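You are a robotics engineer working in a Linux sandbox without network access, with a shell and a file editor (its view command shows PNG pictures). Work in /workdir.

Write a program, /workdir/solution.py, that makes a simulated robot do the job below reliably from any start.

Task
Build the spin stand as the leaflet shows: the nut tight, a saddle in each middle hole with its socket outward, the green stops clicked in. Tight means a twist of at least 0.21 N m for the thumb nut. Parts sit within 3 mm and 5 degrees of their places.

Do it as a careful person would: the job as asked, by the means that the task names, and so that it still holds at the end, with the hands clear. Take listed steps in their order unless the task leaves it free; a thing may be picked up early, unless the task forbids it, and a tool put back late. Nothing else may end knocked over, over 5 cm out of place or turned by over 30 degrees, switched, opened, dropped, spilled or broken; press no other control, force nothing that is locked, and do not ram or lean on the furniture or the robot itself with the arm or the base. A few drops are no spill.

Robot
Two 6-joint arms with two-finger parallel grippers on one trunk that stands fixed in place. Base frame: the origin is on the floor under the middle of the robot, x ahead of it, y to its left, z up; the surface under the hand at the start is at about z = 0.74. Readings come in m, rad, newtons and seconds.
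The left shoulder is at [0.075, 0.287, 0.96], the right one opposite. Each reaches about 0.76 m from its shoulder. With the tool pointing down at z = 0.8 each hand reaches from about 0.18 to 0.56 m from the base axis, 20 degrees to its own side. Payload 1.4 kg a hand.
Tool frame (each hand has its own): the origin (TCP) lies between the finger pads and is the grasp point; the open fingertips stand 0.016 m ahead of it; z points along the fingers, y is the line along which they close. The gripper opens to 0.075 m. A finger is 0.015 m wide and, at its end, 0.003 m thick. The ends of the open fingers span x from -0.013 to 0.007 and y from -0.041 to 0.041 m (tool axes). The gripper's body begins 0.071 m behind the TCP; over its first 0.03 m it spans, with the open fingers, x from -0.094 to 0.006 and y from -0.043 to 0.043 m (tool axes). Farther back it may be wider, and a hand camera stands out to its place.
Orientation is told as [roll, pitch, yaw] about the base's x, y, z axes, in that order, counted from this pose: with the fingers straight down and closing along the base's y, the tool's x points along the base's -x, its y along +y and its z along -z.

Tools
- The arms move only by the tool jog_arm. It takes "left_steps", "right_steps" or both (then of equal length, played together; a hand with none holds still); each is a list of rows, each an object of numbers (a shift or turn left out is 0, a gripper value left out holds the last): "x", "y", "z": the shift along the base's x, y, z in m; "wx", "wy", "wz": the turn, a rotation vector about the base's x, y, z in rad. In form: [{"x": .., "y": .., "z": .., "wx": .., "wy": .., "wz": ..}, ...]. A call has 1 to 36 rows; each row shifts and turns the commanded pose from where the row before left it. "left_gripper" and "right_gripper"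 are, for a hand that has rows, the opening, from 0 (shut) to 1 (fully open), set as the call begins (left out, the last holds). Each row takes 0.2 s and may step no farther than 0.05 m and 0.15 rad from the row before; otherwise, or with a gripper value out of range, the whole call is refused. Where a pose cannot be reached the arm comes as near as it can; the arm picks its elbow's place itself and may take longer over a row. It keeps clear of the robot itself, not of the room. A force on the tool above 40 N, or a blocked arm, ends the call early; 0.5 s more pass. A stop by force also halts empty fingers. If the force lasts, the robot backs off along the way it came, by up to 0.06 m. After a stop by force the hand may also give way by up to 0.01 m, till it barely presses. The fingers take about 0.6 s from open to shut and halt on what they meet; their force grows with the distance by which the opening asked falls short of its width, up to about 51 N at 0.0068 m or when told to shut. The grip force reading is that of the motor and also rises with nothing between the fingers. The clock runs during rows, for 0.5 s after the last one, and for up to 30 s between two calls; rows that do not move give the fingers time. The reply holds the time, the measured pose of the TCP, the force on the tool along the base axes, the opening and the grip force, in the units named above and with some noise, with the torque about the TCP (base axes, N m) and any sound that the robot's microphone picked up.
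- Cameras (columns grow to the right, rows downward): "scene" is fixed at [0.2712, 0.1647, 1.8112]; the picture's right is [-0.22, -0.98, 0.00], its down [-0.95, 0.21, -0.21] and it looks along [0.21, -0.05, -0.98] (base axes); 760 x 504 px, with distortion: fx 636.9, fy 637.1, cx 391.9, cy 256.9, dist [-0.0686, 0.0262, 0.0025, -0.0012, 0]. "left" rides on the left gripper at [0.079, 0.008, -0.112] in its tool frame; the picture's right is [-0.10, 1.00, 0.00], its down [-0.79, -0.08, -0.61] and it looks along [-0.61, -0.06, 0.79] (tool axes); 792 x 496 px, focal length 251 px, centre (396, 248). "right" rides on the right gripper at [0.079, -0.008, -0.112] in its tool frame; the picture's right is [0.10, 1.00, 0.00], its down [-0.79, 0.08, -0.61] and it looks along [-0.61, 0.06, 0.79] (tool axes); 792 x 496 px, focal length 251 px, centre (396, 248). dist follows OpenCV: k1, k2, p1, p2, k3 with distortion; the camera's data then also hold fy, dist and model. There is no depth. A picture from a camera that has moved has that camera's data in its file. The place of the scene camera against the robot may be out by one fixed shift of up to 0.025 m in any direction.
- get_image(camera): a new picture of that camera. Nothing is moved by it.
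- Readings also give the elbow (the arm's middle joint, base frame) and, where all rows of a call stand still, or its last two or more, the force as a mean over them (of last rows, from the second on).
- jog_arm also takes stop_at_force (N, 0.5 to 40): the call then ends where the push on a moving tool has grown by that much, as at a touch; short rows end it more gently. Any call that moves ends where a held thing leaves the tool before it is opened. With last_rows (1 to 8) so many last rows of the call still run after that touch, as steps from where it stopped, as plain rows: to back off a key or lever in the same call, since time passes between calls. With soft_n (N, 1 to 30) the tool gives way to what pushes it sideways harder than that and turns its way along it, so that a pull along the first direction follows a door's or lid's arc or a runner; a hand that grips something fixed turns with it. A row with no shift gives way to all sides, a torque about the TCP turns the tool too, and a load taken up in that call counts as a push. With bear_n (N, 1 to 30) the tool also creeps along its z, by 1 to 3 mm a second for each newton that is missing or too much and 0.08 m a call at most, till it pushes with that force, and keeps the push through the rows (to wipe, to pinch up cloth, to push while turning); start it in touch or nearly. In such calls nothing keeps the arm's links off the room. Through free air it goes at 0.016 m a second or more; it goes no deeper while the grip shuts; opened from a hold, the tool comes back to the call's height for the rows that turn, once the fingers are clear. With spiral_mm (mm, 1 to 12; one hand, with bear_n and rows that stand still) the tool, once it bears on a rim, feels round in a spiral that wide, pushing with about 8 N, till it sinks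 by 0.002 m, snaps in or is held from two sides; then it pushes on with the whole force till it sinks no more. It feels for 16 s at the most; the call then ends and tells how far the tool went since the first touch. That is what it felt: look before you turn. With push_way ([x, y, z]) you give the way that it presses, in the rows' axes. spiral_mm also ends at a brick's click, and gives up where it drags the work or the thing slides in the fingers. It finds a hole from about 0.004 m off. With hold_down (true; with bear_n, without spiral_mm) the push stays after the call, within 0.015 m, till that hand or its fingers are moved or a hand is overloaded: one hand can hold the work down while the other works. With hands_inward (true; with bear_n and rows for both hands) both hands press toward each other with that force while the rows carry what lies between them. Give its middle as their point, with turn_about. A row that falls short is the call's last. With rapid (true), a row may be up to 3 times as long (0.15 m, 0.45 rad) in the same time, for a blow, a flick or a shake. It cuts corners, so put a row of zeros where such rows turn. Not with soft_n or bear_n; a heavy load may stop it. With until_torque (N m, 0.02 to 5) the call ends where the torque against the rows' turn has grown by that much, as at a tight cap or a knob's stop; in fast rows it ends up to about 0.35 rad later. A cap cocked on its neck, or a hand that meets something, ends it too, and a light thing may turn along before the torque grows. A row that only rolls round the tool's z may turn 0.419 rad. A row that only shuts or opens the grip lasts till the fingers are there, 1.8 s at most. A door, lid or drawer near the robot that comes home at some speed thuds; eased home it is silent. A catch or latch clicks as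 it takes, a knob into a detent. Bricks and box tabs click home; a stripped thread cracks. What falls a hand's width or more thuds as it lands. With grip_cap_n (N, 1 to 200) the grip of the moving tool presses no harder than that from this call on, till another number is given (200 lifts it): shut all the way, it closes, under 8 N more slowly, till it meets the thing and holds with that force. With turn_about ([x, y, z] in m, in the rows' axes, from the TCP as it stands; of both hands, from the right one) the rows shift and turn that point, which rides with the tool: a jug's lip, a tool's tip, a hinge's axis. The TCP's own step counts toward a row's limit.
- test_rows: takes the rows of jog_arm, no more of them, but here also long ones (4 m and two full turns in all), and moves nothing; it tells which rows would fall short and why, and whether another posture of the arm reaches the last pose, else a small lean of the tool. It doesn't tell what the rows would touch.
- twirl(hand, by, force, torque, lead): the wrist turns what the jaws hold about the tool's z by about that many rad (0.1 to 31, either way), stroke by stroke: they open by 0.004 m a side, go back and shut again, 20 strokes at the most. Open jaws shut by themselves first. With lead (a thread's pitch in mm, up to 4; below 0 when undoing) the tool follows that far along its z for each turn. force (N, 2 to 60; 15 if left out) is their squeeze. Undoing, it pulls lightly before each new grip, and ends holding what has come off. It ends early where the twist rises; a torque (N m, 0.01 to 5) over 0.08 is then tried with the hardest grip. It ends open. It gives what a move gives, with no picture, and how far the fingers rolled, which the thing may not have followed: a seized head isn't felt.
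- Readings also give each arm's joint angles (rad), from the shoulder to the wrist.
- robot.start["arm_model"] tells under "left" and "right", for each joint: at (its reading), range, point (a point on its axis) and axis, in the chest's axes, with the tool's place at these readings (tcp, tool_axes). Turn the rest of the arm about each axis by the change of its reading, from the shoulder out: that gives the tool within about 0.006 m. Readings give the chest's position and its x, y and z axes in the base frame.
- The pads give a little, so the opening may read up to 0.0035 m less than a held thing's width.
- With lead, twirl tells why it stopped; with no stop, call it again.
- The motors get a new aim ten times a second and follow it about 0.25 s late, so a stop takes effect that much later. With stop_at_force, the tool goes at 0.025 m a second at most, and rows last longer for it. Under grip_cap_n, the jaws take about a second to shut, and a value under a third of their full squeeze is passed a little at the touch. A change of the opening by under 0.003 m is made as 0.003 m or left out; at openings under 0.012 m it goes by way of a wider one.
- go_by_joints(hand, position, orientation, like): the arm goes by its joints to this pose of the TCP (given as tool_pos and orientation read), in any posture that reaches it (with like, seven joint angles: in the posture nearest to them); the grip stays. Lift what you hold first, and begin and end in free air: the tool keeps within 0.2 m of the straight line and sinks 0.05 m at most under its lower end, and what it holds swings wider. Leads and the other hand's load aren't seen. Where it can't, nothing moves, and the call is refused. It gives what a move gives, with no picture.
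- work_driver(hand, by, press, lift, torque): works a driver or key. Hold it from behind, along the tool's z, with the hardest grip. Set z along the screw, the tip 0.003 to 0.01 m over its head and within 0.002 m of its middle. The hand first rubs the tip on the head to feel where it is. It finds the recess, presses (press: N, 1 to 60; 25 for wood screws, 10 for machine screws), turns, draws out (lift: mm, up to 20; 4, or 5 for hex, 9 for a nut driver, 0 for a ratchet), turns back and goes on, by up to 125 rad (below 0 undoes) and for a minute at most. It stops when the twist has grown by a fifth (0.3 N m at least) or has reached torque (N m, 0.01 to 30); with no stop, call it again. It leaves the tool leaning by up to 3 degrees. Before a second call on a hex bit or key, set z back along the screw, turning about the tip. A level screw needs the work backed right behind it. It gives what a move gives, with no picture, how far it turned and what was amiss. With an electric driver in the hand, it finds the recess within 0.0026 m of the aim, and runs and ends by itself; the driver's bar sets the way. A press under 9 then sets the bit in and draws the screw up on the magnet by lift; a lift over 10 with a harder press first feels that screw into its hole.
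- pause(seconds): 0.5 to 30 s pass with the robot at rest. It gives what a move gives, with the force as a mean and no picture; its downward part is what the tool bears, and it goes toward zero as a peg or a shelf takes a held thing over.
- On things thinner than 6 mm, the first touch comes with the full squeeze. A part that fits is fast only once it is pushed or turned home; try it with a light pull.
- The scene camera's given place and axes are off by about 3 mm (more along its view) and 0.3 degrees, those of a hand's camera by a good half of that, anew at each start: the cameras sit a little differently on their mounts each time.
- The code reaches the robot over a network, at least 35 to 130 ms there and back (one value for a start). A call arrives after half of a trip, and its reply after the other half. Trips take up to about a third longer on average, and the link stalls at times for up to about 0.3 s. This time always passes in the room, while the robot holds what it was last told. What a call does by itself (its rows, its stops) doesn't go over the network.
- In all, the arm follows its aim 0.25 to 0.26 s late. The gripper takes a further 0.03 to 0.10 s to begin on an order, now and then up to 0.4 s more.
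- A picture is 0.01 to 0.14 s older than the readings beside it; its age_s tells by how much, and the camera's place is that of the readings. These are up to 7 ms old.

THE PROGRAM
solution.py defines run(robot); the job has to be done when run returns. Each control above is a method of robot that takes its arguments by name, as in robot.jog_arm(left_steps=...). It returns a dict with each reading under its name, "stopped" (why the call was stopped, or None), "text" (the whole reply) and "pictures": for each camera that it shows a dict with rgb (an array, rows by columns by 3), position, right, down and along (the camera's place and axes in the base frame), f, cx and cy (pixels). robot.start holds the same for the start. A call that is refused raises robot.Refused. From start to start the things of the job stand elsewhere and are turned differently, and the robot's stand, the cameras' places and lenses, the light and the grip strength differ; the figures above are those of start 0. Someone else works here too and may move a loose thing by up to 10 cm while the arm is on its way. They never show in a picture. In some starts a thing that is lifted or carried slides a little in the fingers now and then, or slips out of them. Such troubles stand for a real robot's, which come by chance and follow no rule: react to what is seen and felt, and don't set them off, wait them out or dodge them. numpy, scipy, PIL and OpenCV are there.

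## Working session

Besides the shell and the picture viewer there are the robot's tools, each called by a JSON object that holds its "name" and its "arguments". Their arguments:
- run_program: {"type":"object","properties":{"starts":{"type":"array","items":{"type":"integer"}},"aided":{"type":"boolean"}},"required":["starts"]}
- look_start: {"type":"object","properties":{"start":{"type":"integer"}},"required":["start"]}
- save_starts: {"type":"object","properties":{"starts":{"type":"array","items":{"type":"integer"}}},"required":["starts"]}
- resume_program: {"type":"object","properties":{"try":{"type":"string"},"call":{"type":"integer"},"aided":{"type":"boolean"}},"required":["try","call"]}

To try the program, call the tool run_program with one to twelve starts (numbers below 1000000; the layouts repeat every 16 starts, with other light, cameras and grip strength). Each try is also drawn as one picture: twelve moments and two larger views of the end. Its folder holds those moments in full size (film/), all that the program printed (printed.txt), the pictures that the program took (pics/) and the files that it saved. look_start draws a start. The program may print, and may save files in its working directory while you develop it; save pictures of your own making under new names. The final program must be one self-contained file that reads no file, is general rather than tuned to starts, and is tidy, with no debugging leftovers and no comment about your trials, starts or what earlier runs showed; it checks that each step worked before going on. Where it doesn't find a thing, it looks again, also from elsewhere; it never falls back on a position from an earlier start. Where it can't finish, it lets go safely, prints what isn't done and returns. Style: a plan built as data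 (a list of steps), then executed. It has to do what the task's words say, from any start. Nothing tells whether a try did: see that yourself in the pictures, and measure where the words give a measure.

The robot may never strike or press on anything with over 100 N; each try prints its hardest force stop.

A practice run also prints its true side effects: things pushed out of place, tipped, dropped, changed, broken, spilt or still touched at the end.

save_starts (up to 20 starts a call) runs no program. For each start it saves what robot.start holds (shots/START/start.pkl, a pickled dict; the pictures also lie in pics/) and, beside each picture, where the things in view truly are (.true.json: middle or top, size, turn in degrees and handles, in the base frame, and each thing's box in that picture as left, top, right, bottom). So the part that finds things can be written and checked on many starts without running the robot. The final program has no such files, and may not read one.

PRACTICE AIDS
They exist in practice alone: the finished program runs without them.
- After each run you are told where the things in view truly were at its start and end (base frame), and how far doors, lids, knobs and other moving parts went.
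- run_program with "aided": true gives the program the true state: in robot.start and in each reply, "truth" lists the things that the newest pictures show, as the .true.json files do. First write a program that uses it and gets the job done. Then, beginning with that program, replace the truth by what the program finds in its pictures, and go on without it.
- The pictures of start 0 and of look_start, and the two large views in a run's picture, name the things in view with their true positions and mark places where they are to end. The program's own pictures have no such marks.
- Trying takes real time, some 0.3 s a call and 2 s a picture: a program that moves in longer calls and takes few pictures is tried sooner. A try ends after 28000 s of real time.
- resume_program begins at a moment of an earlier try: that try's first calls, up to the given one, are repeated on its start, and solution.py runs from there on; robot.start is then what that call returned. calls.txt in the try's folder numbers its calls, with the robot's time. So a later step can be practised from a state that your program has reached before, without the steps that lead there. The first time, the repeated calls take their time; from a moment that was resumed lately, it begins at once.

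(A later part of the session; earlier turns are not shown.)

```bash
cd /workdir && cat src/f_parts.py src/f_seats.py
```

```text
# ---------------------------------------------------------------- the gripper (tool frame, mm)

PAD = np.array([1.0, 0, 9.5]) * MM
FINGER_END = [(7.2, 0, 13.2), (7.2, 2.15, 13.2), (5.7, 0, 14.7), (5.7, 2, 14.7), (-3.3, 0, 14.7), (-3.3, 2, 14.7),
              (-7.7, 0, 12.4), (-7.7, 2, 12.4)]
FINGER_WAIST = [(7.2, 0.7, -13.1), (7.2, 6.9, -13.1), (-29.3, 0.7, -13.1), (-29.3, 3.7, -13.1)]
FINGER_ROOT = [(7.2, 24.35, -55), (7.2, 3, -55), (-42.5, 1.9, -29.4), (-42.5, 5, -29.4), (-64.5, 3, -55),
               (-64.5, 10, -55)]


def gripper_shape(opening):
    """The gripper as its own camera sees it; only the fingers' outer edges are fitted."""
    fingers = [Solid((np.array(piece + FINGER_WAIST) * MM + Y * opening / 2) * (1, side, 1), "black")
               for piece in (FINGER_END, FINGER_ROOT) for side in (-1, 1)]
    wide = opening / 2 / MM + 26
    shape = Shape(fingers + [box(None, (-92, 9), (-wide, wide), (-72, -54)), box(None, (-94, 6), (-46, 46), (-102, -70)),
                             Solid(np.vstack([circle(32, z, 8, (-44, 0)) for z in (-150, -100)]))])
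    x, y, z = shape.edges[:, :2].mean(1).T / MM
    keep = (z > -50) & (x > -45) & ~((x > 6) & (z < 8) & (np.abs(y) - opening / 2 / MM < 2.8))
    shape.edges, shape.ranges = shape.edges[keep], shape.ranges[keep]
    return shape


def gripper_bulk(opening):
    """The gripper with its camera and wrist, as the other hand's obstacle."""
    return Shape(gripper_shape(opening).solids + [box(None, (-20, 104), (-24, 24), (-138, -100)),
                                                  box(None, (-88, 0), (-44, 44), (-250, -140))])


def finger_balls():
    """Balls (x, y, z, radius) that cover a finger, with more to spare away from its end."""
    balls = [(x, y, z, 0) for x, z in ((7, 14.5), (5.5, 16), (1, 16), (-3.3, 16), (-8, 13.5)) for y in (0, 2.8)]
    for z, count in ((9, 4), (4, 5), (-2, 6), (-9, 6), (-17, 6), (-27, 6), (-38, 6), (-50, 6)):
        back = np.interp(z, (-55, 13), (-65, -8))
        radius = np.interp(z, (-55, -13, 13), (9, 4, 1.5))
        for x in np.linspace(7.5 - radius / 2, back + radius / 2, count):
            balls.append((x, radius, z, radius))
            if z < -20 and x > -20:
                balls.append((x, np.interp(z, (-55, -13), (18, 4)), z, radius))
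    return np.array(balls)


FINGER_BALLS = finger_balls()
BODY_BALLS = np.array([(x, y, -80, 23) for x in (-78, -54, -30, -5) for y in (-30, -10, 10, 30)]
                      + [(-44, 0, z, 40) for z in (-110, -140, -170)] + [(10, 0, -122, 12), (35, 0, -122, 12),
                                                                        (60, 0, -122, 12), (86, -6, -121, 21),
                                                                        (86, 6, -121, 21)])
SLIDE_BALLS = np.array([(x, 16, -64, 16) for x in (-82, -62, -42, -22, -2)])


def gripper_balls(opening, chosen=slice(None)):
    """Middles and radii of the balls that cover the gripper, at one or several openings."""
    moving = np.vstack([FINGER_BALLS, SLIDE_BALLS])
    balls = np.vstack([moving, moving * (1, -1, 1, 1), BODY_BALLS]) * MM
    ways = np.repeat([Y / 2, -Y / 2, 0 * Y], [len(moving), len(moving), len(BODY_BALLS)], 0)
    return balls[chosen, :3] + np.multiply.outer(opening, ways[chosen]), balls[chosen, 3]


# ---------------------------------------------------------------- the parts

NO_SLACK = (0.3 * MM, 0.002, 0.002)
STAND_LEVEL = TABLE + 26 * MM


@dataclass(eq=False)
class Kind:
    """A kind of part.

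    poses: how it may lie over a point of the table; yaws: the turns that look different;
    twin: a pose of nearly the same outline; slack: its freedom in height, roll and pitch as it lies.
    """
    name: str
    colour: str
    shape: Shape
    count: int = 1
    poses: tuple = (np.eye(4),)
    yaws: tuple = (0.0,)
    twin: np.ndarray = None
    slack: tuple = NO_SLACK

    @property
    def round(self):
        return len(self.yaws) == 1 and self.twin is None


def washer(colour, radius, top, bore, bottom=0.0, sides=32):
    return Shape([lathe(colour, (radius, bottom), (radius, top), sides=sides)], [hole(colour, bore, top)])


def hub_shape():
    arc = [(27.8 * np.cos(angle), 27.8 * np.sin(angle)) for angle in np.linspace(24.8, 65.2, 5) * DEG]
    lug = np.array([(x, y, z) for x, y in arc + [(11.65, 11.65)] for z in (50, 56.2)]
                   + [(max(x, 13.25), max(y, 13.25), 57.8) for x, y in arc + [(0, 0)]]) * MM
    return Shape([lathe("red", (17.6, 0), (17.6, 44)), lathe("red", (27.8, 44), (27.8, 50)),
                  lathe("steel", (3.9, 50), (3.9, 76), (2.9, 77), sides=16)]
                 + [Solid(lug * (x, y, 1), "red") for x in (-1, 1) for y in (-1, 1)])


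def arm_shape(colour, bridge):
    """An arm whose notch leaves a bridge between these heights."""
    return Shape([box(colour, (11.7 * end, 150 * end), (-11, 11), (0, 10)) for end in (-1, 1)]
                 + [box(colour, (-11.7, 11.7), (-11, 11), bridge)],
                 [hole(colour, 4.2, bridge[1])]
                 + [hole(colour, 3.7, 10, (x * end, 0)) for x in (70, 100, 130) for end in (-1, 1)])


POSTS = tuple(itertools.product((25, 95), (-125, -195)))


def jig_shape():
    """The tray, the rack and the arms' rests, which are screwed down round the base."""
    solids = [box("wood", (5, 115), (-215, -105), (0, 8)), box("wood", (-57, 127), (-280, -244), (0, 12))]
    solids += [Solid(np.vstack([circle(radius, z, 8, post) for z in heights]))
               for post in POSTS for radius, heights in ((12, (8, 18)), (4, (18, 23)))]
    for side in (-1, 1):
        solids.append(box("wood", (162, 178), (59 * side, 277 * side), (0, 4)))
        solids += [box("wood", (150, 190), (y * side - 6, y * side + 6), (0, 12)) for y in (53, 283)]
    return Shape(solids)


def raised(height):
    return pose(Z * height * MM)


def steps_of(degrees, span):
    return tuple(np.arange(0, span, degrees) * DEG)


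HALF_TURN = flat_pose((0, 0, 0), np.pi)
ON_TRAY = (raised(18), raised(0))
ON_RESTS = dict(poses=(raised(10), raised(0)), yaws=steps_of(3, 180), slack=(4 * MM, 0.002, 0.04))
SADDLE_LEG = 9.5
STOP_TOP = 29.3 * MM

BASE = Kind("base", "blue", Shape([
    lathe("blue", (73.5, 0), (74.66, 2.55), (74.66, 14.5), (73.06, 16.1), (30, 19), sides=64),
    lathe("blue", (30, 19), (20, 28)), lathe("blue", (20, 28), (20, 30)), lathe("steel", (6, 30), (6, 82.5), (4.4, 84.1), sides=20)]))
JIG = Kind("jig", "wood", jig_shape())
LEAFLET = Kind("leaflet", "white", Shape([
    Solid(np.array([(x + thick, y, z) for x, z in ((0, 3), (160, 266)) for y in (-210, 210) for thick in (0, 2)]) * MM, "white"),
    Solid(np.array([(x, y, z) for x, z in ((3, 0), (3, 3), (210, 0), (163, 262)) for y in (-208, 208)]) * MM)]),
    yaws=tuple(np.arange(-30, 31, 4) * DEG), slack=(1 * MM, 0.002, 0.01))
RING = Kind("bearing ring", "steel", washer("steel", 17.6, 4.5, 6.4), 2, ON_TRAY)
CAGE = Kind("ball cage", "brass", Shape([lathe("brass", (18.1, 2), (18.1, 4)), lathe(None, (13, 0), (13, 2), sides=8)],
                                        [hole("brass", 6.4, 4)]), 1, ON_TRAY)
DISC = Kind("clamp disc", "white", washer("white", 20, 3.8, 4.2), 1, ON_TRAY)
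HUB = Kind("red hub", "red", hub_shape(), twin=flat_pose((0, 0, 0), 45 * DEG))
SILVER_ARM = Kind("silver arm", "steel", arm_shape("steel", (0, 5)), **ON_RESTS)
BLACK_ARM = Kind("black arm", "black", arm_shape("black", (5, 10)), **ON_RESTS)
NUT = Kind("thumb nut", "black", washer("black", 15.5, 12.5, 4.1))
SADDLE = Kind("saddle", "yellow", Shape(
    [box("yellow", (-21.85, 21.85), (-15.9, 15.9), (SADDLE_LEG, 18.7))]
    + [box("yellow", (-21.85, 21.85), (11.7 * side, 15.9 * side), (0, SADDLE_LEG)) for side in (-1, 1)],
    [hole("yellow", 3.9, 18.7, (13, 0))]), 4, yaws=steps_of(10, 180), twin=HALF_TURN)
PEG = Kind("green stop", "green", Shape([lathe("green", (7.9, 8.2), (7.9, 29.3), sides=20),
                                         lathe("steel", (2.2, 0), (3.55, 1.4), (3.55, 8.2), sides=16)]), 4,
           (pose((-18.75 * MM, 0, 7.9 * MM), turn(Y * np.pi / 2)),), steps_of(15, 180),
           pose((0, 0, 37.5 * MM), turn(X * np.pi)))
PARTS = (HUB, SILVER_ARM, BLACK_ARM, SADDLE, PEG, DISC, RING, CAGE, NUT)


@dataclass(eq=False)
class Thing:
    """A thing at its pose. A mounted one is fast once it is screwed tight or clicked in."""
    kind: Kind
    frame: np.ndarray
    mounted: bool = False
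    fast: bool = False
    detours: float = 0.0

    @property
    def place(self):
        return self.frame[:3, 3]

    @property
    def middle(self):
        return carry(self.frame, self.kind.shape.middle)

    @property
    def aloft(self):
        return self.place[2] > STAND_LEVEL


@dataclass
class Seat:
    """Where a kind belongs: at one of some poses on a carrier. It engages from travel above them.

    drop is how far above them it may be let go; below zero, how much room the fingers need to spare.
    A thing that is seen up to slack above them counts as in place, or has only to be clicked in.
    """
    kind: Kind
    carriers: tuple
    poses: np.ndarray
    travel: float
    drop: float = 6.5 * MM
    slack: float = 5.5 * MM
    clicks: bool = False


def sits(step, slack):
    """Whether a thing that is seen this step off its pose is in place."""
    return length(step[:2]) < 3.5 * MM and abs(step[2]) < slack and length(step[3:]) < 0.13


def any_yaw(x, height, degrees=10):
    return flat_pose(np.array([x, 0, height]) * MM, np.array(steps_of(degrees, 360)))


SNUG = 3.2 * MM
LOWER_RING_SEAT = Seat(RING, (BASE,), any_yaw(0, 30), 54 * MM)
CAGE_SEAT = Seat(CAGE, (BASE,), any_yaw(0, 34), 48 * MM)
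UPPER_RING_SEAT = Seat(RING, (BASE,), any_yaw(0, 40), 44 * MM)
HUB_SEAT = Seat(HUB, (BASE,), any_yaw(0, 44), 40 * MM)
SILVER_SEAT = Seat(SILVER_ARM, (HUB,), any_yaw(0, 50, 90), 27 * MM, 9.5 * MM, 4 * MM)
BLACK_SEAT = Seat(BLACK_ARM, (SILVER_ARM,), any_yaw(0, 0, 90)[1::2], 22 * MM, 9.5 * MM, 4 * MM)
DISC_SEAT = Seat(DISC, (HUB,), any_yaw(0, 60), 17 * MM)
NUT_SEAT = Seat(NUT, (HUB,), any_yaw(0, 71.5), 5.5 * MM, slack=SNUG)
SADDLE_SEAT = Seat(SADDLE, (SILVER_ARM, BLACK_ARM),
                   flat_pose(np.array([[100, 0, 10 - SADDLE_LEG], [-100, 0, 10 - SADDLE_LEG]]) * MM, np.array([0, np.pi])),
                   SADDLE_LEG * MM, slack=4.5 * MM)
PEG_SEAT = Seat(PEG, (SADDLE,), any_yaw(13, 10.5), 8.2 * MM, -1.5 * MM, 9 * MM, clicks=True)
SEATS = (LOWER_RING_SEAT, CAGE_SEAT, UPPER_RING_SEAT, HUB_SEAT, SILVER_SEAT, BLACK_SEAT, DISC_SEAT, NUT_SEAT, SADDLE_SEAT,
         PEG_SEAT)
ON_TABLE = Seat(None, (), None, 10 * MM)
```

```bash
cd /workdir && cat src/i_planning.py
```

```text
# ---------------------------------------------------------------- ways to take a thing

@dataclass
class Pinches:
    """Where the pads may hold a kind: rows of point (3), closing axis (3), width and cost.

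    give is how much higher they still hold it. Pinches that cost ROUGH or more, and those that are
    slanted, rolled or skewed (degrees), serve only to put the thing down elsewhere.
    """
    rows: list
    give: float
    rolls: tuple = (0,)
    skews: tuple = (0, -12, 12, -24, 24, -35, 35)


ROUGH = 5


def all_round(height, width, cost=0):
    return [(0, 0, height, np.cos(angle), np.sin(angle), 0, width, cost) for angle in steps_of(10, 180)]


ARM_PINCHES = Pinches([(x * end, 0, z, 0, 1, 0, 22, cost) for end in (-1, 1) for x, z, cost in (
    (20, 8.5, 0), (37, 7.5, 1), (50, 7.5, 2.5), (70, 7.5, ROUGH + 1), (90, 7.5, ROUGH + 3))],
    4.5, (0, -6, 6, -11, 11, -15, 15, -20, 20, -26, 26), (0,))
PINCHES = {
    RING: Pinches(all_round(4.5, 36), 3.5), CAGE: Pinches(all_round(5, 36), 2.5), DISC: Pinches(all_round(4.2, 40), 3.5),
    HUB: Pinches(all_round(49, 55.6), 3), NUT: Pinches(all_round(9, 31), 4),
    SILVER_ARM: ARM_PINCHES, BLACK_ARM: ARM_PINCHES,
    SADDLE: Pinches([(0, 0, 11, 0, 1, 0, 31.8, 0), (0, 0, 16, 1, 0, 0, 43.7, 1.5)], 5, (0, -8, 8)),
    PEG: Pinches(all_round(22, 15.8) + all_round(13, 15.8, ROUGH + 2) + all_round(27, 15.8, ROUGH + 2)
                 + [(0, 0, 14.6, 0, 0, 1, 29.3, ROUGH)], 3.5),
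}
TURNING_PINCHES = Pinches([(x * end, 0, 7.5, 0, 1, 0, 22, cost) for end in (-1, 1) for x, cost in (
    (138, 0), (100, 0.2), (55, 0.4))], 3)


class Grips:
    """Tool poses that take a thing as it lies, and how it would then lie in the tool's frame."""

    def __init__(self, thing, pinches, rough):
        rows = np.array([row for row in pinches.rows if rough or row[7] < ROUGH], float)
        rows = rows[np.abs(rows[:, 3:6] @ thing.frame[2, :3]) < (0.62 if rough else 0.22)]
        rolls, skews = (pinches.rolls, pinches.skews) if rough else ((0,), (0,))
        row, sign, lean, roll, skew = (values.ravel() for values in np.meshgrid(
            np.arange(len(rows)), (-1, 1), np.arange(-40, 53, 4) * DEG, np.array(rolls) * DEG, np.array(skews) * DEG))
        points, axes = carry(thing.frame, rows[row, :3] * MM), sign[:, None] * rows[row, 3:6] @ thing.frame[:3, :3].T
        yaw, slant = np.arctan2(-axes[:, 0], axes[:, 1]), np.arcsin(axes[:, 2])
        self.tools, in_line = (pose(points - turned @ PAD, turned) for turned in (
            tool_axes(yaw + skew, lean, slant + roll), tool_axes(yaw, lean, slant + roll)))
        self.held = inverse(in_line) @ thing.frame
        self.width = rows[row, 6] * MM
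        self.give = pinches.give * MM - self.width / 2 * np.abs(np.sin(roll))
        self.cost = (rows[row, 7] + ((lean - 8 * DEG) / (40 * DEG)) ** 2 + (slant / (20 * DEG)) ** 2
                     + (roll / (18 * DEG)) ** 2 + (skew / (15 * DEG)) ** 2)


# ---------------------------------------------------------------- planning among the things

TRUNK = Shape([box(None, (-100, 125), (-400, 400), (400, 970))])
COLUMN = np.array([5, 11, 19, 28, 38, 50, 64, 80, 100, 125]) * MM
SPARE = 0.7 * MM
DIRECT = 6.0
SCREWING_HEIGHT = 120.5 * MM
SCREWING_OPENING = 48 * MM
TURNS = tuple(np.array([0, -30, 30, -60, 60, -90, 90, -120, 120, -150, 150, 180]) * DEG)


@dataclass
class Move:
    """A way to take a thing and to set it down, after turning the rotor by turn.

    spots are poses on the table with their costs, if the thing is only to be laid elsewhere.
    """
    hand: Hand
    thing: Thing
    tool: np.ndarray = None
    opening: float = None
    width: float = None
    held: np.ndarray = None
    turn: float = 0.0
    cost: float = 0.0
    spots: tuple = None


def posture_cost(hand, tools, firmness=1):
    """The cost of tool poses that leave the joints little room, or are like ones at which a step has failed."""
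    room = hand.room(tools)
    cost = np.where(room > 0.02 + 0.02 * firmness, firmness * (np.maximum(0.3 - room, 0) / 0.2) ** 2, np.inf)
    for tool in hand.setbacks:
        cost = cost + 2.5 * ((length((tools - tool)[..., :2, 3]) < 0.04) & ((tools * tool)[..., :3, :3].sum((-1, -2)) > 2.9))
    return cost


def seat_cost(hand, tools, frames, seat):
    """The cost of setting a thing down: best with the camera well above it, and the fingers steep."""
    sight = unit((tools @ hand.errors.eye)[..., :3, 3] - frames[..., :3, 3])
    posture = np.maximum(*(posture_cost(hand, shifted(tools, height * Z), 3) for height in (0, seat.travel + 8 * MM)))
    return (posture + (np.arccos(np.clip(sight[..., 2], -1, 1)) / (55 * DEG)) ** 4
            + (np.arccos(np.clip(-tools[..., 2, 2], -1, 1)) / (60 * DEG)) ** 4)


def distances(points, obstacles):
    """How far points are from the obstacles and the table, which the fingertips may graze."""
    result = points[..., 2] - TABLE + 1.5 * MM
    for shape, frame in obstacles:
        result = np.minimum(result, shape.distance(frame, points))
    return result


def gripper_clearance(tools, opening, obstacles):
    middles, radii = gripper_balls(opening)
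    return (distances(carry(tools, middles), obstacles) - radii).min(-1)


def outer_balls(count=36):
    """The indices of some of the gripper's balls that lie far apart, the fingertips first."""
    middles = gripper_balls(0.04)[0]
    chosen = list(np.flatnonzero((middles[:, 2] > 13 * MM) & (np.abs(middles[:, 1]) > 0.021) & (np.abs(middles[:, 0] - MM) > 4 * MM)))
    while len(chosen) < count:
        chosen.append(length(middles[:, None] - middles[chosen]).min(-1).argmax())
    return chosen


OUTER_BALLS = outer_balls()


def may_clear(tools, openings, obstacles, most):
    """A quick first check of many tool poses: whether rising by most might set them free."""
    middles, radii = gripper_balls(openings, OUTER_BALLS)
    return (distances(carry(tools, middles), obstacles) - radii).min(-1, initial=1) + most > SPARE


def rise_to_clear(tool, opening, obstacles, most):
    """How far a tool pose has to rise to be free, with a way up from it that gets ever wider; None if it can't."""
    middles, radii = gripper_balls(opening)
    points = carry(tool, middles)
    room = distances(points, obstacles) - radii
    if room.min() + most < SPARE:
        return None
    rises, near = np.arange(0, max(most, 0) + 1e-6, 0.5 * MM), room < most + SPARE
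    free = (distances(points[near] + np.outer(rises, Z)[:, None], obstacles) - radii[near] >= SPARE).all(-1)
    if not free.any():
        return None
    rise = rises[free.argmax()]
    column = shifted(tool, rise * Z + np.outer(COLUMN, way_up(tool)))
    return rise if (gripper_clearance(column, opening, obstacles) > np.minimum(0.1 * COLUMN, 8 * MM)).all() else None


def arm_shapes(hand, joints, opening):
    """The gripper and the links of an arm, as the other one's obstacles."""
    places = link_frames(hand.side, joints + hand.errors.values[5:])[0]
    cube = np.array(list(itertools.product((-0.035, 0.035), repeat=3)))
    links = [Solid((places[first:first + 2, None] + cube).reshape(-1, 3)) for first in (1, 2, 3)]
    return [(gripper_bulk(opening), hand.errors.tool(joints)), (Shape(links), np.eye(4))]


def arm_clearance(hand, joints, opening, obstacles):
    """The clearance of the gripper, its load and the forearm for rows of joint angles."""
    middles, radii = gripper_balls(opening)
    if hand.load:
        edges = hand.load.kind.shape.edges
        load = carry(hand.held, edges[::len(edges) // 100 + 1, 0])
        middles, radii = np.vstack([middles, load]), np.r_[radii, np.zeros(len(load))]
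    places = link_frames(hand.side, joints + hand.errors.values[5:])[0]
    forearm = np.linspace(places[:, 2], places[:, 3], 6, axis=1)
    points = np.concatenate([carry(hand.errors.tool(joints), middles), forearm], 1)
    return np.minimum((distances(points, obstacles) - np.r_[radii, np.full(6, 0.04)]).min(-1), joint_room(hand.side, joints) + 0.02)


def reaches_above(hand, tool, height):
    return hand.room(shifted(tool, height * Z)) > 0.02


class World:
    """The things on the table, and plans for moving among them."""

    def __init__(self, hands):
        self.hands, self.things, self.table = hands, [], None

    def all(self, kind, mounted=None):
        return [thing for thing in self.things if thing.kind is kind and mounted in (None, thing.mounted)]

    @property
    def axis(self):
        return self.all(BASE)[0].place

    @property
    def rotor(self):
        return [thing for thing in self.things if thing.mounted]

    def spin(self, angle):
        """The motion of the rotor as it turns by an angle."""
        return flat_pose(self.axis, angle) @ pose(-self.axis)

    def turn_rotor(self, angle):
        for thing in self.rotor:
            thing.frame = self.spin(angle) @ thing.frame

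    def shift_stand(self, shift):
        for thing in self.rotor + self.all(BASE):
            thing.frame = shifted(thing.frame, shift * (1, 1, 0))

    def free_seats(self, seat):
        """The carriers, with the poses on them, that no part has taken yet."""
        carriers = [thing for thing in self.things if thing.kind in seat.carriers and (thing.mounted or thing.kind is BASE)]
        return [(carrier, local) for carrier in carriers for local in seat.poses
                if all(length(thing.place - carry(carrier.frame, local[:3, 3])) > 8.5 * MM for thing in self.all(seat.kind, True))]

    def seat_frames(self, seat):
        return np.array([carrier.frame @ local for carrier, local in self.free_seats(seat)])

    def next_seat(self):
        return next((seat for seat in SEATS if self.free_seats(seat)), None)

    def offsets(self, frames, seen):
        """The steps from poses on the rotor to a seen one, less what the arms' play on the hub accounts for."""
        spokes = frames[..., :3, 3] - self.axis
        play = np.cross(spokes, seen[:3, 3] - self.axis)[..., 2] / np.maximum(length(spokes[..., :2]), 0.09) ** 2
        return step_between(self.spin(np.clip(play, -0.06, 0.06)) @ frames, seen)

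    def settle(self, thing, seat):
        """Counts a thing as mounted if it sits in one of the free seats."""
        frames = self.seat_frames(seat)
        steps = self.offsets(frames, thing.frame)
        best = (length(steps[:, :3]) + 0.02 * length(steps[:, 3:])).argmin()
        if sits(steps[best], seat.slack):
            thing.frame, thing.mounted = frames[best], True

    def foreseen(self, seat):
        """The world as it will be when the saddles' or the stops' turn has come."""
        world = copy.copy(self)
        world.things = [thing for thing in self.things if thing.kind in (BASE, JIG, LEAFLET, PEG, seat.kind)]
        for earlier in (HUB_SEAT, SILVER_SEAT, BLACK_SEAT, NUT_SEAT) + (SADDLE_SEAT,) * 4 * (seat is PEG_SEAT):
            world.things.append(Thing(earlier.kind, world.seat_frames(earlier)[0], mounted=True))
        return world

    def shapes(self, *without, turn=0.0):
        """Shape and frame of all that stands on the table."""
        spin = self.spin(turn) if turn else np.eye(4)
        return [(thing.kind.shape, spin @ thing.frame if thing.mounted else thing.frame) for thing in self.things
                if thing not in without and all(thing is not hand.load for hand in self.hands)]

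    def obstacles(self, hand, *without, turn=0.0):
        others = [shape for other in self.hands if other is not hand and other.busy
                  for shape in arm_shapes(other, other.joints, other.opening)]
        return self.shapes(*without, turn=turn) + others + [(TRUNK, np.eye(4))]

    def route(self, hand, tool, opening):
        """Joint angles that lead to a pose: those straight up, and those across as low as is safe and straight down.

        The way across stays over the height of the loose parts, since they may have been moved.
        """
        tallest = 80 if self.all(HUB, False) and hand.load not in self.all(HUB) else 20
        layer = Shape([box(None, (190, 900), (-780, 780), (0, tallest))]), pose(TABLE * Z)
        obstacles, start, best = self.obstacles(hand), hand.aimed, (0, None)
        for extra in (0, 0.02, 0.045, 0.07, 0.1, 0.13, 0.17, 0.22):
            level = min(start[2, 3], tool[2, 3]) + extra
            up, down = (hand.joints_for(shifted(end, np.outer(np.linspace(0, max(level - end[2, 3], 0), 5), Z)))
                        for end in (start, tool))
            across = np.linspace(up[-1], down[-1], int(np.abs(down[-1] - up[-1]).max() / 0.04) + 2)
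            room = min(arm_clearance(hand, across, width, obstacles).min() for width in {opening, hand.opening})
            room = min(room, max(arm_clearance(hand, across, opening, [layer]).min() + 7 * MM, 8 * MM))
            if room > best[0]:
                best = room, (up[1:], down[::-1])
            if room > 12 * MM:
                break
        if best[1] is None:
            raise Trouble(f"no free way for the {hand.side} hand")
        return best[1]

    def take(self, hand, thing, grips, index, turn):
        """The grip of that index, opened and raised as far as it has to be; None if it isn't free."""
        obstacles = self.obstacles(hand, turn=turn)
        for play in (14 * MM, 8 * MM, 22 * MM):
            opening = min(grips.width[index] + play, FULL_OPENING)
            dip = (opening - grips.width[index]) / 2 * abs(grips.tools[index][2, 1])
            rises = [rise_to_clear(grips.tools[index], width, obstacles, grips.give[index] + dip) for width in (opening, opening - 5 * MM)]
            if None not in rises:
                rise = max(max(rises) - dip, 0)
                tool = shifted(grips.tools[index], rise * Z)
                held = shifted(grips.held[index], -rise * tool[2, :3])
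                move = Move(hand, thing, tool, opening, grips.width[index], held, turn)
                return move if reaches_above(hand, tool, 0.03) else None
        return None

    def risk(self, move):
        """The cost of passing close by the rotor on the way down to a thing on the table."""
        if move.thing.aloft:
            return 0.0
        middles, radii = gripper_balls(move.opening)
        points = carry(shifted(move.tool, np.outer(COLUMN[::2], way_up(move.tool))), middles)
        room = min(((part.kind.shape.distance(self.spin(move.turn) @ part.frame, points) - radii).min()
                    for part in self.rotor), default=1)
        return 3 * max(1 - room / (12 * MM), 0)

    def in_sight(self, hand, tools, thing, turn):
        """Whether the camera sees a loose thing past the rotor, from just over these tool poses."""
        part = np.linspace(0.3, 1, 12)[:, None]
        lines = thing.middle + part * ((tools @ hand.errors.eye)[:, None, :3, 3] + 15 * MM * Z - thing.middle)
        rotor = [(other.kind.shape, self.spin(turn) @ other.frame) for other in self.rotor]
        return (distances(lines, rotor) > 5 * MM + 15 * MM * (1 - part[:, 0])).all(-1)

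    def gap(self, hand, thing, held, width, frame, drop, turn=0.0):
        """How far above a frame a held thing has to be let go; None if that is more than drop."""
        tool, obstacles = shifted(frame, min(drop, 0) * Z) @ inverse(held), self.obstacles(hand, thing, turn=turn)
        gaps = [rise_to_clear(tool, opening, obstacles, max(drop, 0)) for opening in (width - 1 * MM, width + 7 * MM)]
        return None if None in gaps else max(gaps)

    def plan(self, thing, frames, seat, costs=0.0):
        """The best move that takes a thing to one of the frames, which are on the rotor or ON_TABLE."""
        rough, drop = seat is ON_TABLE, seat.drop - 1.5 * MM
        grips, best = Grips(thing, PINCHES[thing.kind], rough), Move(None, thing, cost=np.inf)
        for hand in self.hands:
            prices = grips.cost + posture_cost(hand, grips.tools)
            usable = np.argsort(prices)[:np.isfinite(prices).sum()]
            still = self.obstacles(hand, thing, *self.rotor)
            usable = usable[may_clear(grips.tools[usable], grips.width[usable] + 6 * MM, still, grips.give[usable])][:600]
            for turn in self.turns(thing):
                extra = 0.0 if turn == 0 else 1.5 + abs(turn) / 2
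                obstacles, places = self.obstacles(hand, thing, turn=turn), frames if rough else self.spin(turn) @ frames
                chosen = usable[extra + prices[usable] + np.min(costs) < best.cost - 0.3]
                chosen = chosen[thing.aloft | self.in_sight(hand, grips.tools[chosen], thing, turn)]
                chosen = chosen[may_clear(grips.tools[chosen], grips.width[chosen] + 6 * MM, obstacles, grips.give[chosen])][:250]
                tools = places @ inverse(grips.held[chosen])[:, None]
                totals = extra + prices[chosen, None] + costs + seat_cost(hand, tools, places, seat)
                effort = 300 if rough and not turn else 80
                for row in np.argsort(totals.min(-1)):
                    columns = np.argsort(totals[row])[:min(30, (totals[row] < best.cost).sum())]
                    if effort <= 0 or not len(columns):
                        break
                    columns = columns[may_clear(tools[row, columns], grips.width[chosen[row]] + 7 * MM, obstacles, drop)]
                    move = self.take(hand, thing, grips, chosen[row], turn) if len(columns) else None
                    effort -= bool(len(columns))
                    risk = self.risk(move) if move else np.inf
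                    for column in columns[totals[row, columns] + risk < best.cost][:6]:
                        effort -= 1
                        if self.gap(hand, thing, move.held, move.width, places[column], drop, turn) is not None:
                            best = replace(move, cost=totals[row, column] + risk)
                            break
        return best

    def spots(self, thing, lying):
        """Poses on the bare table at which a thing would lie well clear of all others and of the rotor's sweep."""
        places = np.array([(x, y, TABLE) for x in np.arange(0.27, 0.62, 0.03) for y in np.arange(-0.48, 0.49, 0.03)])
        yaws = np.array(steps_of(20, 360) if len(thing.kind.yaws) > 1 else steps_of(60, 360))
        frames = (flat_pose(places[:, None], yaws) @ lying).reshape(-1, 4, 4)
        outline = thing.kind.shape.edges[:, 0]
        points = carry(frames, outline[np.unique(np.rint(carry(lying, outline)[:, :2] / (16 * MM)), axis=0, return_index=True)[1]])
        sweep = 0.16 if thing.kind in (SADDLE, PEG) or self.all(SILVER_ARM, True) else 0.07
        room = np.min([shape.distance(frame, points) for shape, frame in self.shapes(thing)]
                      + [length(points[..., :2] - self.axis[:2]) - sweep, -self.table.distance(points) - 10 * MM], (0, 2))
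        return frames[room > 20 * MM], (np.maximum(60 * MM - room, 0)[room > 20 * MM] / (30 * MM)) ** 2

    def good_spots(self, thing, seat, frames):
        """Free spots on all sides and in all turns, with their costs: low where the thing can be taken well to one of a seat's frames."""
        lying = thing.kind.poses[-1]
        spots, costs = self.spots(thing, lying)
        grips = Grips(Thing(thing.kind, lying), PINCHES[thing.kind], False)
        places = np.concatenate([self.spin(turn) @ frames[::len(frames) // 40 + 1] for turn in TURNS[:5]])
        onward = np.full(len(spots), 2.0 * DIRECT)
        for hand in self.hands:
            chosen = np.argsort(grips.cost)[:600:1 + len(grips.cost) // 300]
            prices = grips.cost[chosen] + seat_cost(hand, places @ inverse(grips.held[chosen])[:, None], places, seat).min(-1)
            for index in np.argsort(prices)[:40:4]:
                onward = np.minimum(onward, prices[index] + posture_cost(hand, spots @ inverse(grips.held[chosen[index]])))
        order = np.argsort(costs + 2 * onward)
        groups = np.digitize(spots[order, 1, 3], (-0.15, 0.15)) + 3 * np.rint(yaw_of(spots[order]) / DEG)
        best = np.concatenate([order[groups == group][:16:2] for group in np.unique(groups)])
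        return spots[best], (costs + 2 * onward)[best]

    def turns(self, thing):
        """The turns of the rotor that may help with a part."""
        helpful = self.all(SILVER_ARM, True) or (self.all(HUB, True) and not thing.kind.round)
        return TURNS if helpful and not thing.aloft else TURNS[:1]

    def plan_aside(self, thing, seat, frames):
        """A move that lays a thing where it can be taken well to one of a seat's frames."""
        spots, costs = self.good_spots(thing, seat, frames)
        move = self.plan(thing, spots, ON_TABLE, costs)
        move.spots = spots, costs
        return move

    def next_move(self, seat):
        """The best move toward filling a seat: straight there, or else by way of a better spot. It has no hand if there is none."""
        frames, things = self.seat_frames(seat), self.all(seat.kind, False)
        if not things:
            raise Trouble(f"no {seat.kind.name} in sight")
        things = [thing for thing in things if thing.aloft] or things
        best = min((self.plan(thing, frames, seat) for thing in things), key=lambda move: move.cost)
        for thing in things:
            if best.cost > DIRECT + thing.detours:
                aside = self.plan_aside(thing, seat, frames)
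                if aside.hand and (best.hand is None or aside.cost < best.cost + ROUGH):
                    return aside
        return best

    def early_move(self, seat):
        """A move that lays a thing aside now, because the rotor would make that harder; None if none does."""
        later = self.foreseen(seat)
        frames = later.seat_frames(seat)
        for thing in self.all(seat.kind, False):
            if not thing.detours and length(thing.place - self.axis) < 0.24 and later.plan(thing, frames, seat).cost > DIRECT:
                move = self.plan_aside(thing, seat, frames)
                if move.cost < later.plan_aside(thing, seat, frames).cost - 1:
                    return move
        return None

    def choose_frame(self, hand, frames, seat, costs=0.0):
        """For a held thing: the index of the best frame that it can be brought to, and the gap there."""
        totals = costs + seat_cost(hand, frames @ inverse(hand.held), frames, seat)
        for index in np.argsort(totals)[:min(300, np.isfinite(totals).sum())]:
            gap = self.gap(hand, hand.load, hand.held, hand.width, frames[index], seat.drop)
            if gap is not None:
                return index, gap
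        raise Trouble(f"the {hand.load.kind.name} can't be set down as it is held")

    def rotor_grips(self, hands, angle):
        """Grips on the rotor with which it can be turned by an angle, best first: those that leave its middle free."""
        arms = self.all(SILVER_ARM, True) + self.all(BLACK_ARM, True)
        spins = self.spin(np.linspace(0, angle, int(abs(angle) / 0.15) + 2))
        options = []
        for thing in arms or self.all(HUB, True):
            grips = Grips(thing, TURNING_PINCHES if arms else PINCHES[HUB], False)
            off_axis = length((carry(grips.tools, BODY_BALLS[:, :3] * MM) - self.axis)[..., :2]).min(-1)
            for hand in hands:
                costs = grips.cost + posture_cost(hand, spins[:, None] @ grips.tools).max(0)
                costs += (np.maximum(0.17 - off_axis, 0) / 0.03) ** 2
                options += [(costs[index], hand, thing, grips, index) for index in np.flatnonzero(np.isfinite(costs))]
        for cost, hand, thing, grips, index in sorted(options, key=lambda option: option[0])[:200]:
            move = self.take(hand, thing, grips, index, 0.0)
            still = self.obstacles(hand, *self.rotor)
            if move and gripper_clearance(spins @ move.tool, move.opening, still).min() > 5 * MM \
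                    and reaches_above(hand, spins[-1] @ move.tool, 0.03):
                move.cost = cost
                yield move

    def stroke(self, hand, lean, holder):
        """The longest clockwise arc of tool poses round the nut that keeps clear of the holding hand."""
        axes = tool_axes(np.arange(180, -180, -4) * DEG, lean)
        tools = pose(self.axis + SCREWING_HEIGHT * Z - axes @ PAD, axes)
        joints = hand.errors.joints(tools)
        free = (hand.room(tools) > 0.09) & reaches_above(hand, tools, 0.03)
        other = arm_shapes(holder.hand, holder.hand.errors.joints(holder.tool), holder.opening)
        free[free] = arm_clearance(hand, joints[free], SCREWING_OPENING, other) > 12 * MM
        runs = [list(run) for usable, run in itertools.groupby(range(len(free)), free.__getitem__) if usable]
        return tools[max(runs, key=len, default=[])[:40]]

    def plan_screwing(self):
        """A grip that holds the rotor, the other hand, and its stroke round the nut."""
        options = []
        for hand, other in (self.hands, self.hands[::-1]):
            for holder in itertools.islice(self.rotor_grips([other], 0.0), 0, 24, 3):
                options += [(holder, hand, self.stroke(hand, lean * DEG, holder)) for lean in (18, 26)]
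        return max(options, key=lambda option: len(option[2]) - 4 * option[0].cost)


# ---------------------------------------------------------------- dragging a bar that lies out of reach

STRIDE = 5 * MM
GYRATION = 0.095
SPINE = np.outer(np.linspace(-0.144, 0.144, 25), X)
FINGERTIPS = np.array([(x, y * side, z + 0.6) for x, y, z in FINGER_END for side in (-1, 1)]) * MM


def floor_plan(world, thing):
    """A function that tells how far points are from what a bar on the table has to keep off."""
    def reader(room):
        return lambda points: room[tuple(np.clip(np.rint((points[..., :2] - CORNER) / CELL).astype(int), 0, np.array(CELLS) - 1).T)].T

    grid = np.stack(np.meshgrid(*map(np.arange, CELLS), [0], indexing="ij"), -1)[:, :, 0] * CELL + np.r_[CORNER, TABLE + 3 * MM]
    fields = [-world.table.distance(grid)] + [other.kind.shape.distance(other.frame, grid) - (other.kind is not JIG) * 4 * MM
                                              for other in world.things if other is not thing and not other.mounted]
    return reader(np.min([field + max(12 * MM - reader(field)(carry(thing.frame, SPINE)).min(), 0) for field in fields], 0))


def strokes(frame, room):
    """Ways to draw a point of a bar along it and then aside: the points, the bar's poses and which of them it gets to."""
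    handle, veer, strides, bend = (values.ravel() for values in np.meshgrid(
        np.array([-135, -85, -35, 35, 85, 135]) * MM, np.arange(-9, 10, 3) * DEG, (0, 4, 10, 18, 26, 34, 42, 50),
        np.array([-120, -90, -65, -40, -20, 20, 40, 65, 90, 120]) * DEG))
    handles, yaw, poses, free = np.outer(handle, X), np.full(len(handle), yaw_of(frame)), [], []
    place, ahead = carry(frame, handles), yaw + np.pi * (handle < 0)
    for count in range(80):
        poses.append(flat_pose(place, yaw) @ pose(-handles))
        free.append(room(carry(poses[-1], SPINE)).min(-1) > 9.5 * MM)
        heading = ahead + np.where(count < strides, veer, bend)
        place = place + STRIDE * turn(np.outer(heading, Z)) @ X
        yaw = yaw + STRIDE * np.sin(heading - yaw) * handle / (handle ** 2 + GYRATION ** 2)
    return handles, np.stack(poses, 1), np.minimum.accumulate(np.stack(free, 1), 1)


def ease_of_taking(hands, kind, frames, room):
    """For poses of a bar on the table: the joints' room in its best grip, less for a slanted one."""
    grips = Grips(Thing(kind, np.eye(4)), Pinches(PINCHES[kind].rows, 0, (0, -13, 13), (0,)), True)
    chosen = np.random.default_rng(0).permutation(len(grips.tools))[:300]
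    tools = frames[:, None] @ grips.tools[chosen]
    fingers = room(carry(tools, PAD + np.outer((-1, 1), Y) * 19 * MM)).min(-1)
    ease = np.max([hand.room(tools) for hand in hands], 0)
    return (np.minimum(ease, 0.25) - 0.01 * grips.cost[chosen] - (fingers < 2 * MM)).max(-1)


def fingertip_tools(world, thing, points):
    """The best hand, with its poses, to put the shut fingertips on a row of points; None if neither can."""
    axes = tool_axes(*(values.ravel() * DEG for values in np.meshgrid(np.arange(-180, 180, 15), np.arange(-40, 45, 10), np.arange(-50, 55, 5))))
    tips = FINGERTIPS @ axes.transpose(0, 2, 1)
    tools = pose(points - tips[np.arange(len(tips)), tips[..., 2].argmin(-1)][:, None], axes[:, None])
    options = []
    for hand in world.hands:
        costs = posture_cost(hand, tools[:, np.linspace(0, len(points) - 1, 5).astype(int)]).max(-1) + 10 * (1 + axes[:, 2, 2])
        options += [(costs[index], hand, tools[index]) for index in np.flatnonzero(np.isfinite(costs))]
    for _, hand, path in sorted(options, key=lambda option: option[0])[:20]:
        if gripper_clearance(path, 0.0, world.obstacles(hand, thing)).min() > 3 * MM:
            return hand, path
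    return None


def plan_drag(world, thing):
    """A hand, its poses and the poses of a bar that it drags to where that can be taken, or nearer to it."""
    room = floor_plan(world, thing)
    handles, poses, free = strokes(thing.frame, room)
    free[:, :-1] &= ~free[:, 1:] | (np.arange(free.shape[1] - 1) % 8 == 0)
    steps, ways = np.nonzero(free.T)
    ends = poses[ways, steps]
    first = np.unique(np.rint(np.c_[ends[:, :2, 3] / (4 * MM, 15 * MM), yaw_of(ends) / 0.04]), axis=0, return_index=True)[1]
    first = np.sort(first)[::len(first) // 1500 + 1]
    worth = ease_of_taking(world.hands, thing.kind, ends[first], room) - 0.25 * STRIDE * steps[first]
    for index in first[np.argsort(-worth)[:min(40, (worth > worth[0]).sum())]]:
        frames = poses[ways[index], :steps[index] + 1]
        found = fingertip_tools(world, thing, carry(frames, (handles[ways[index]] + 10 * MM * Z)[None])[:, 0])
        if found:
            return *found, frames
    raise Trouble(f"the {thing.kind.name} lies out of reach")
```

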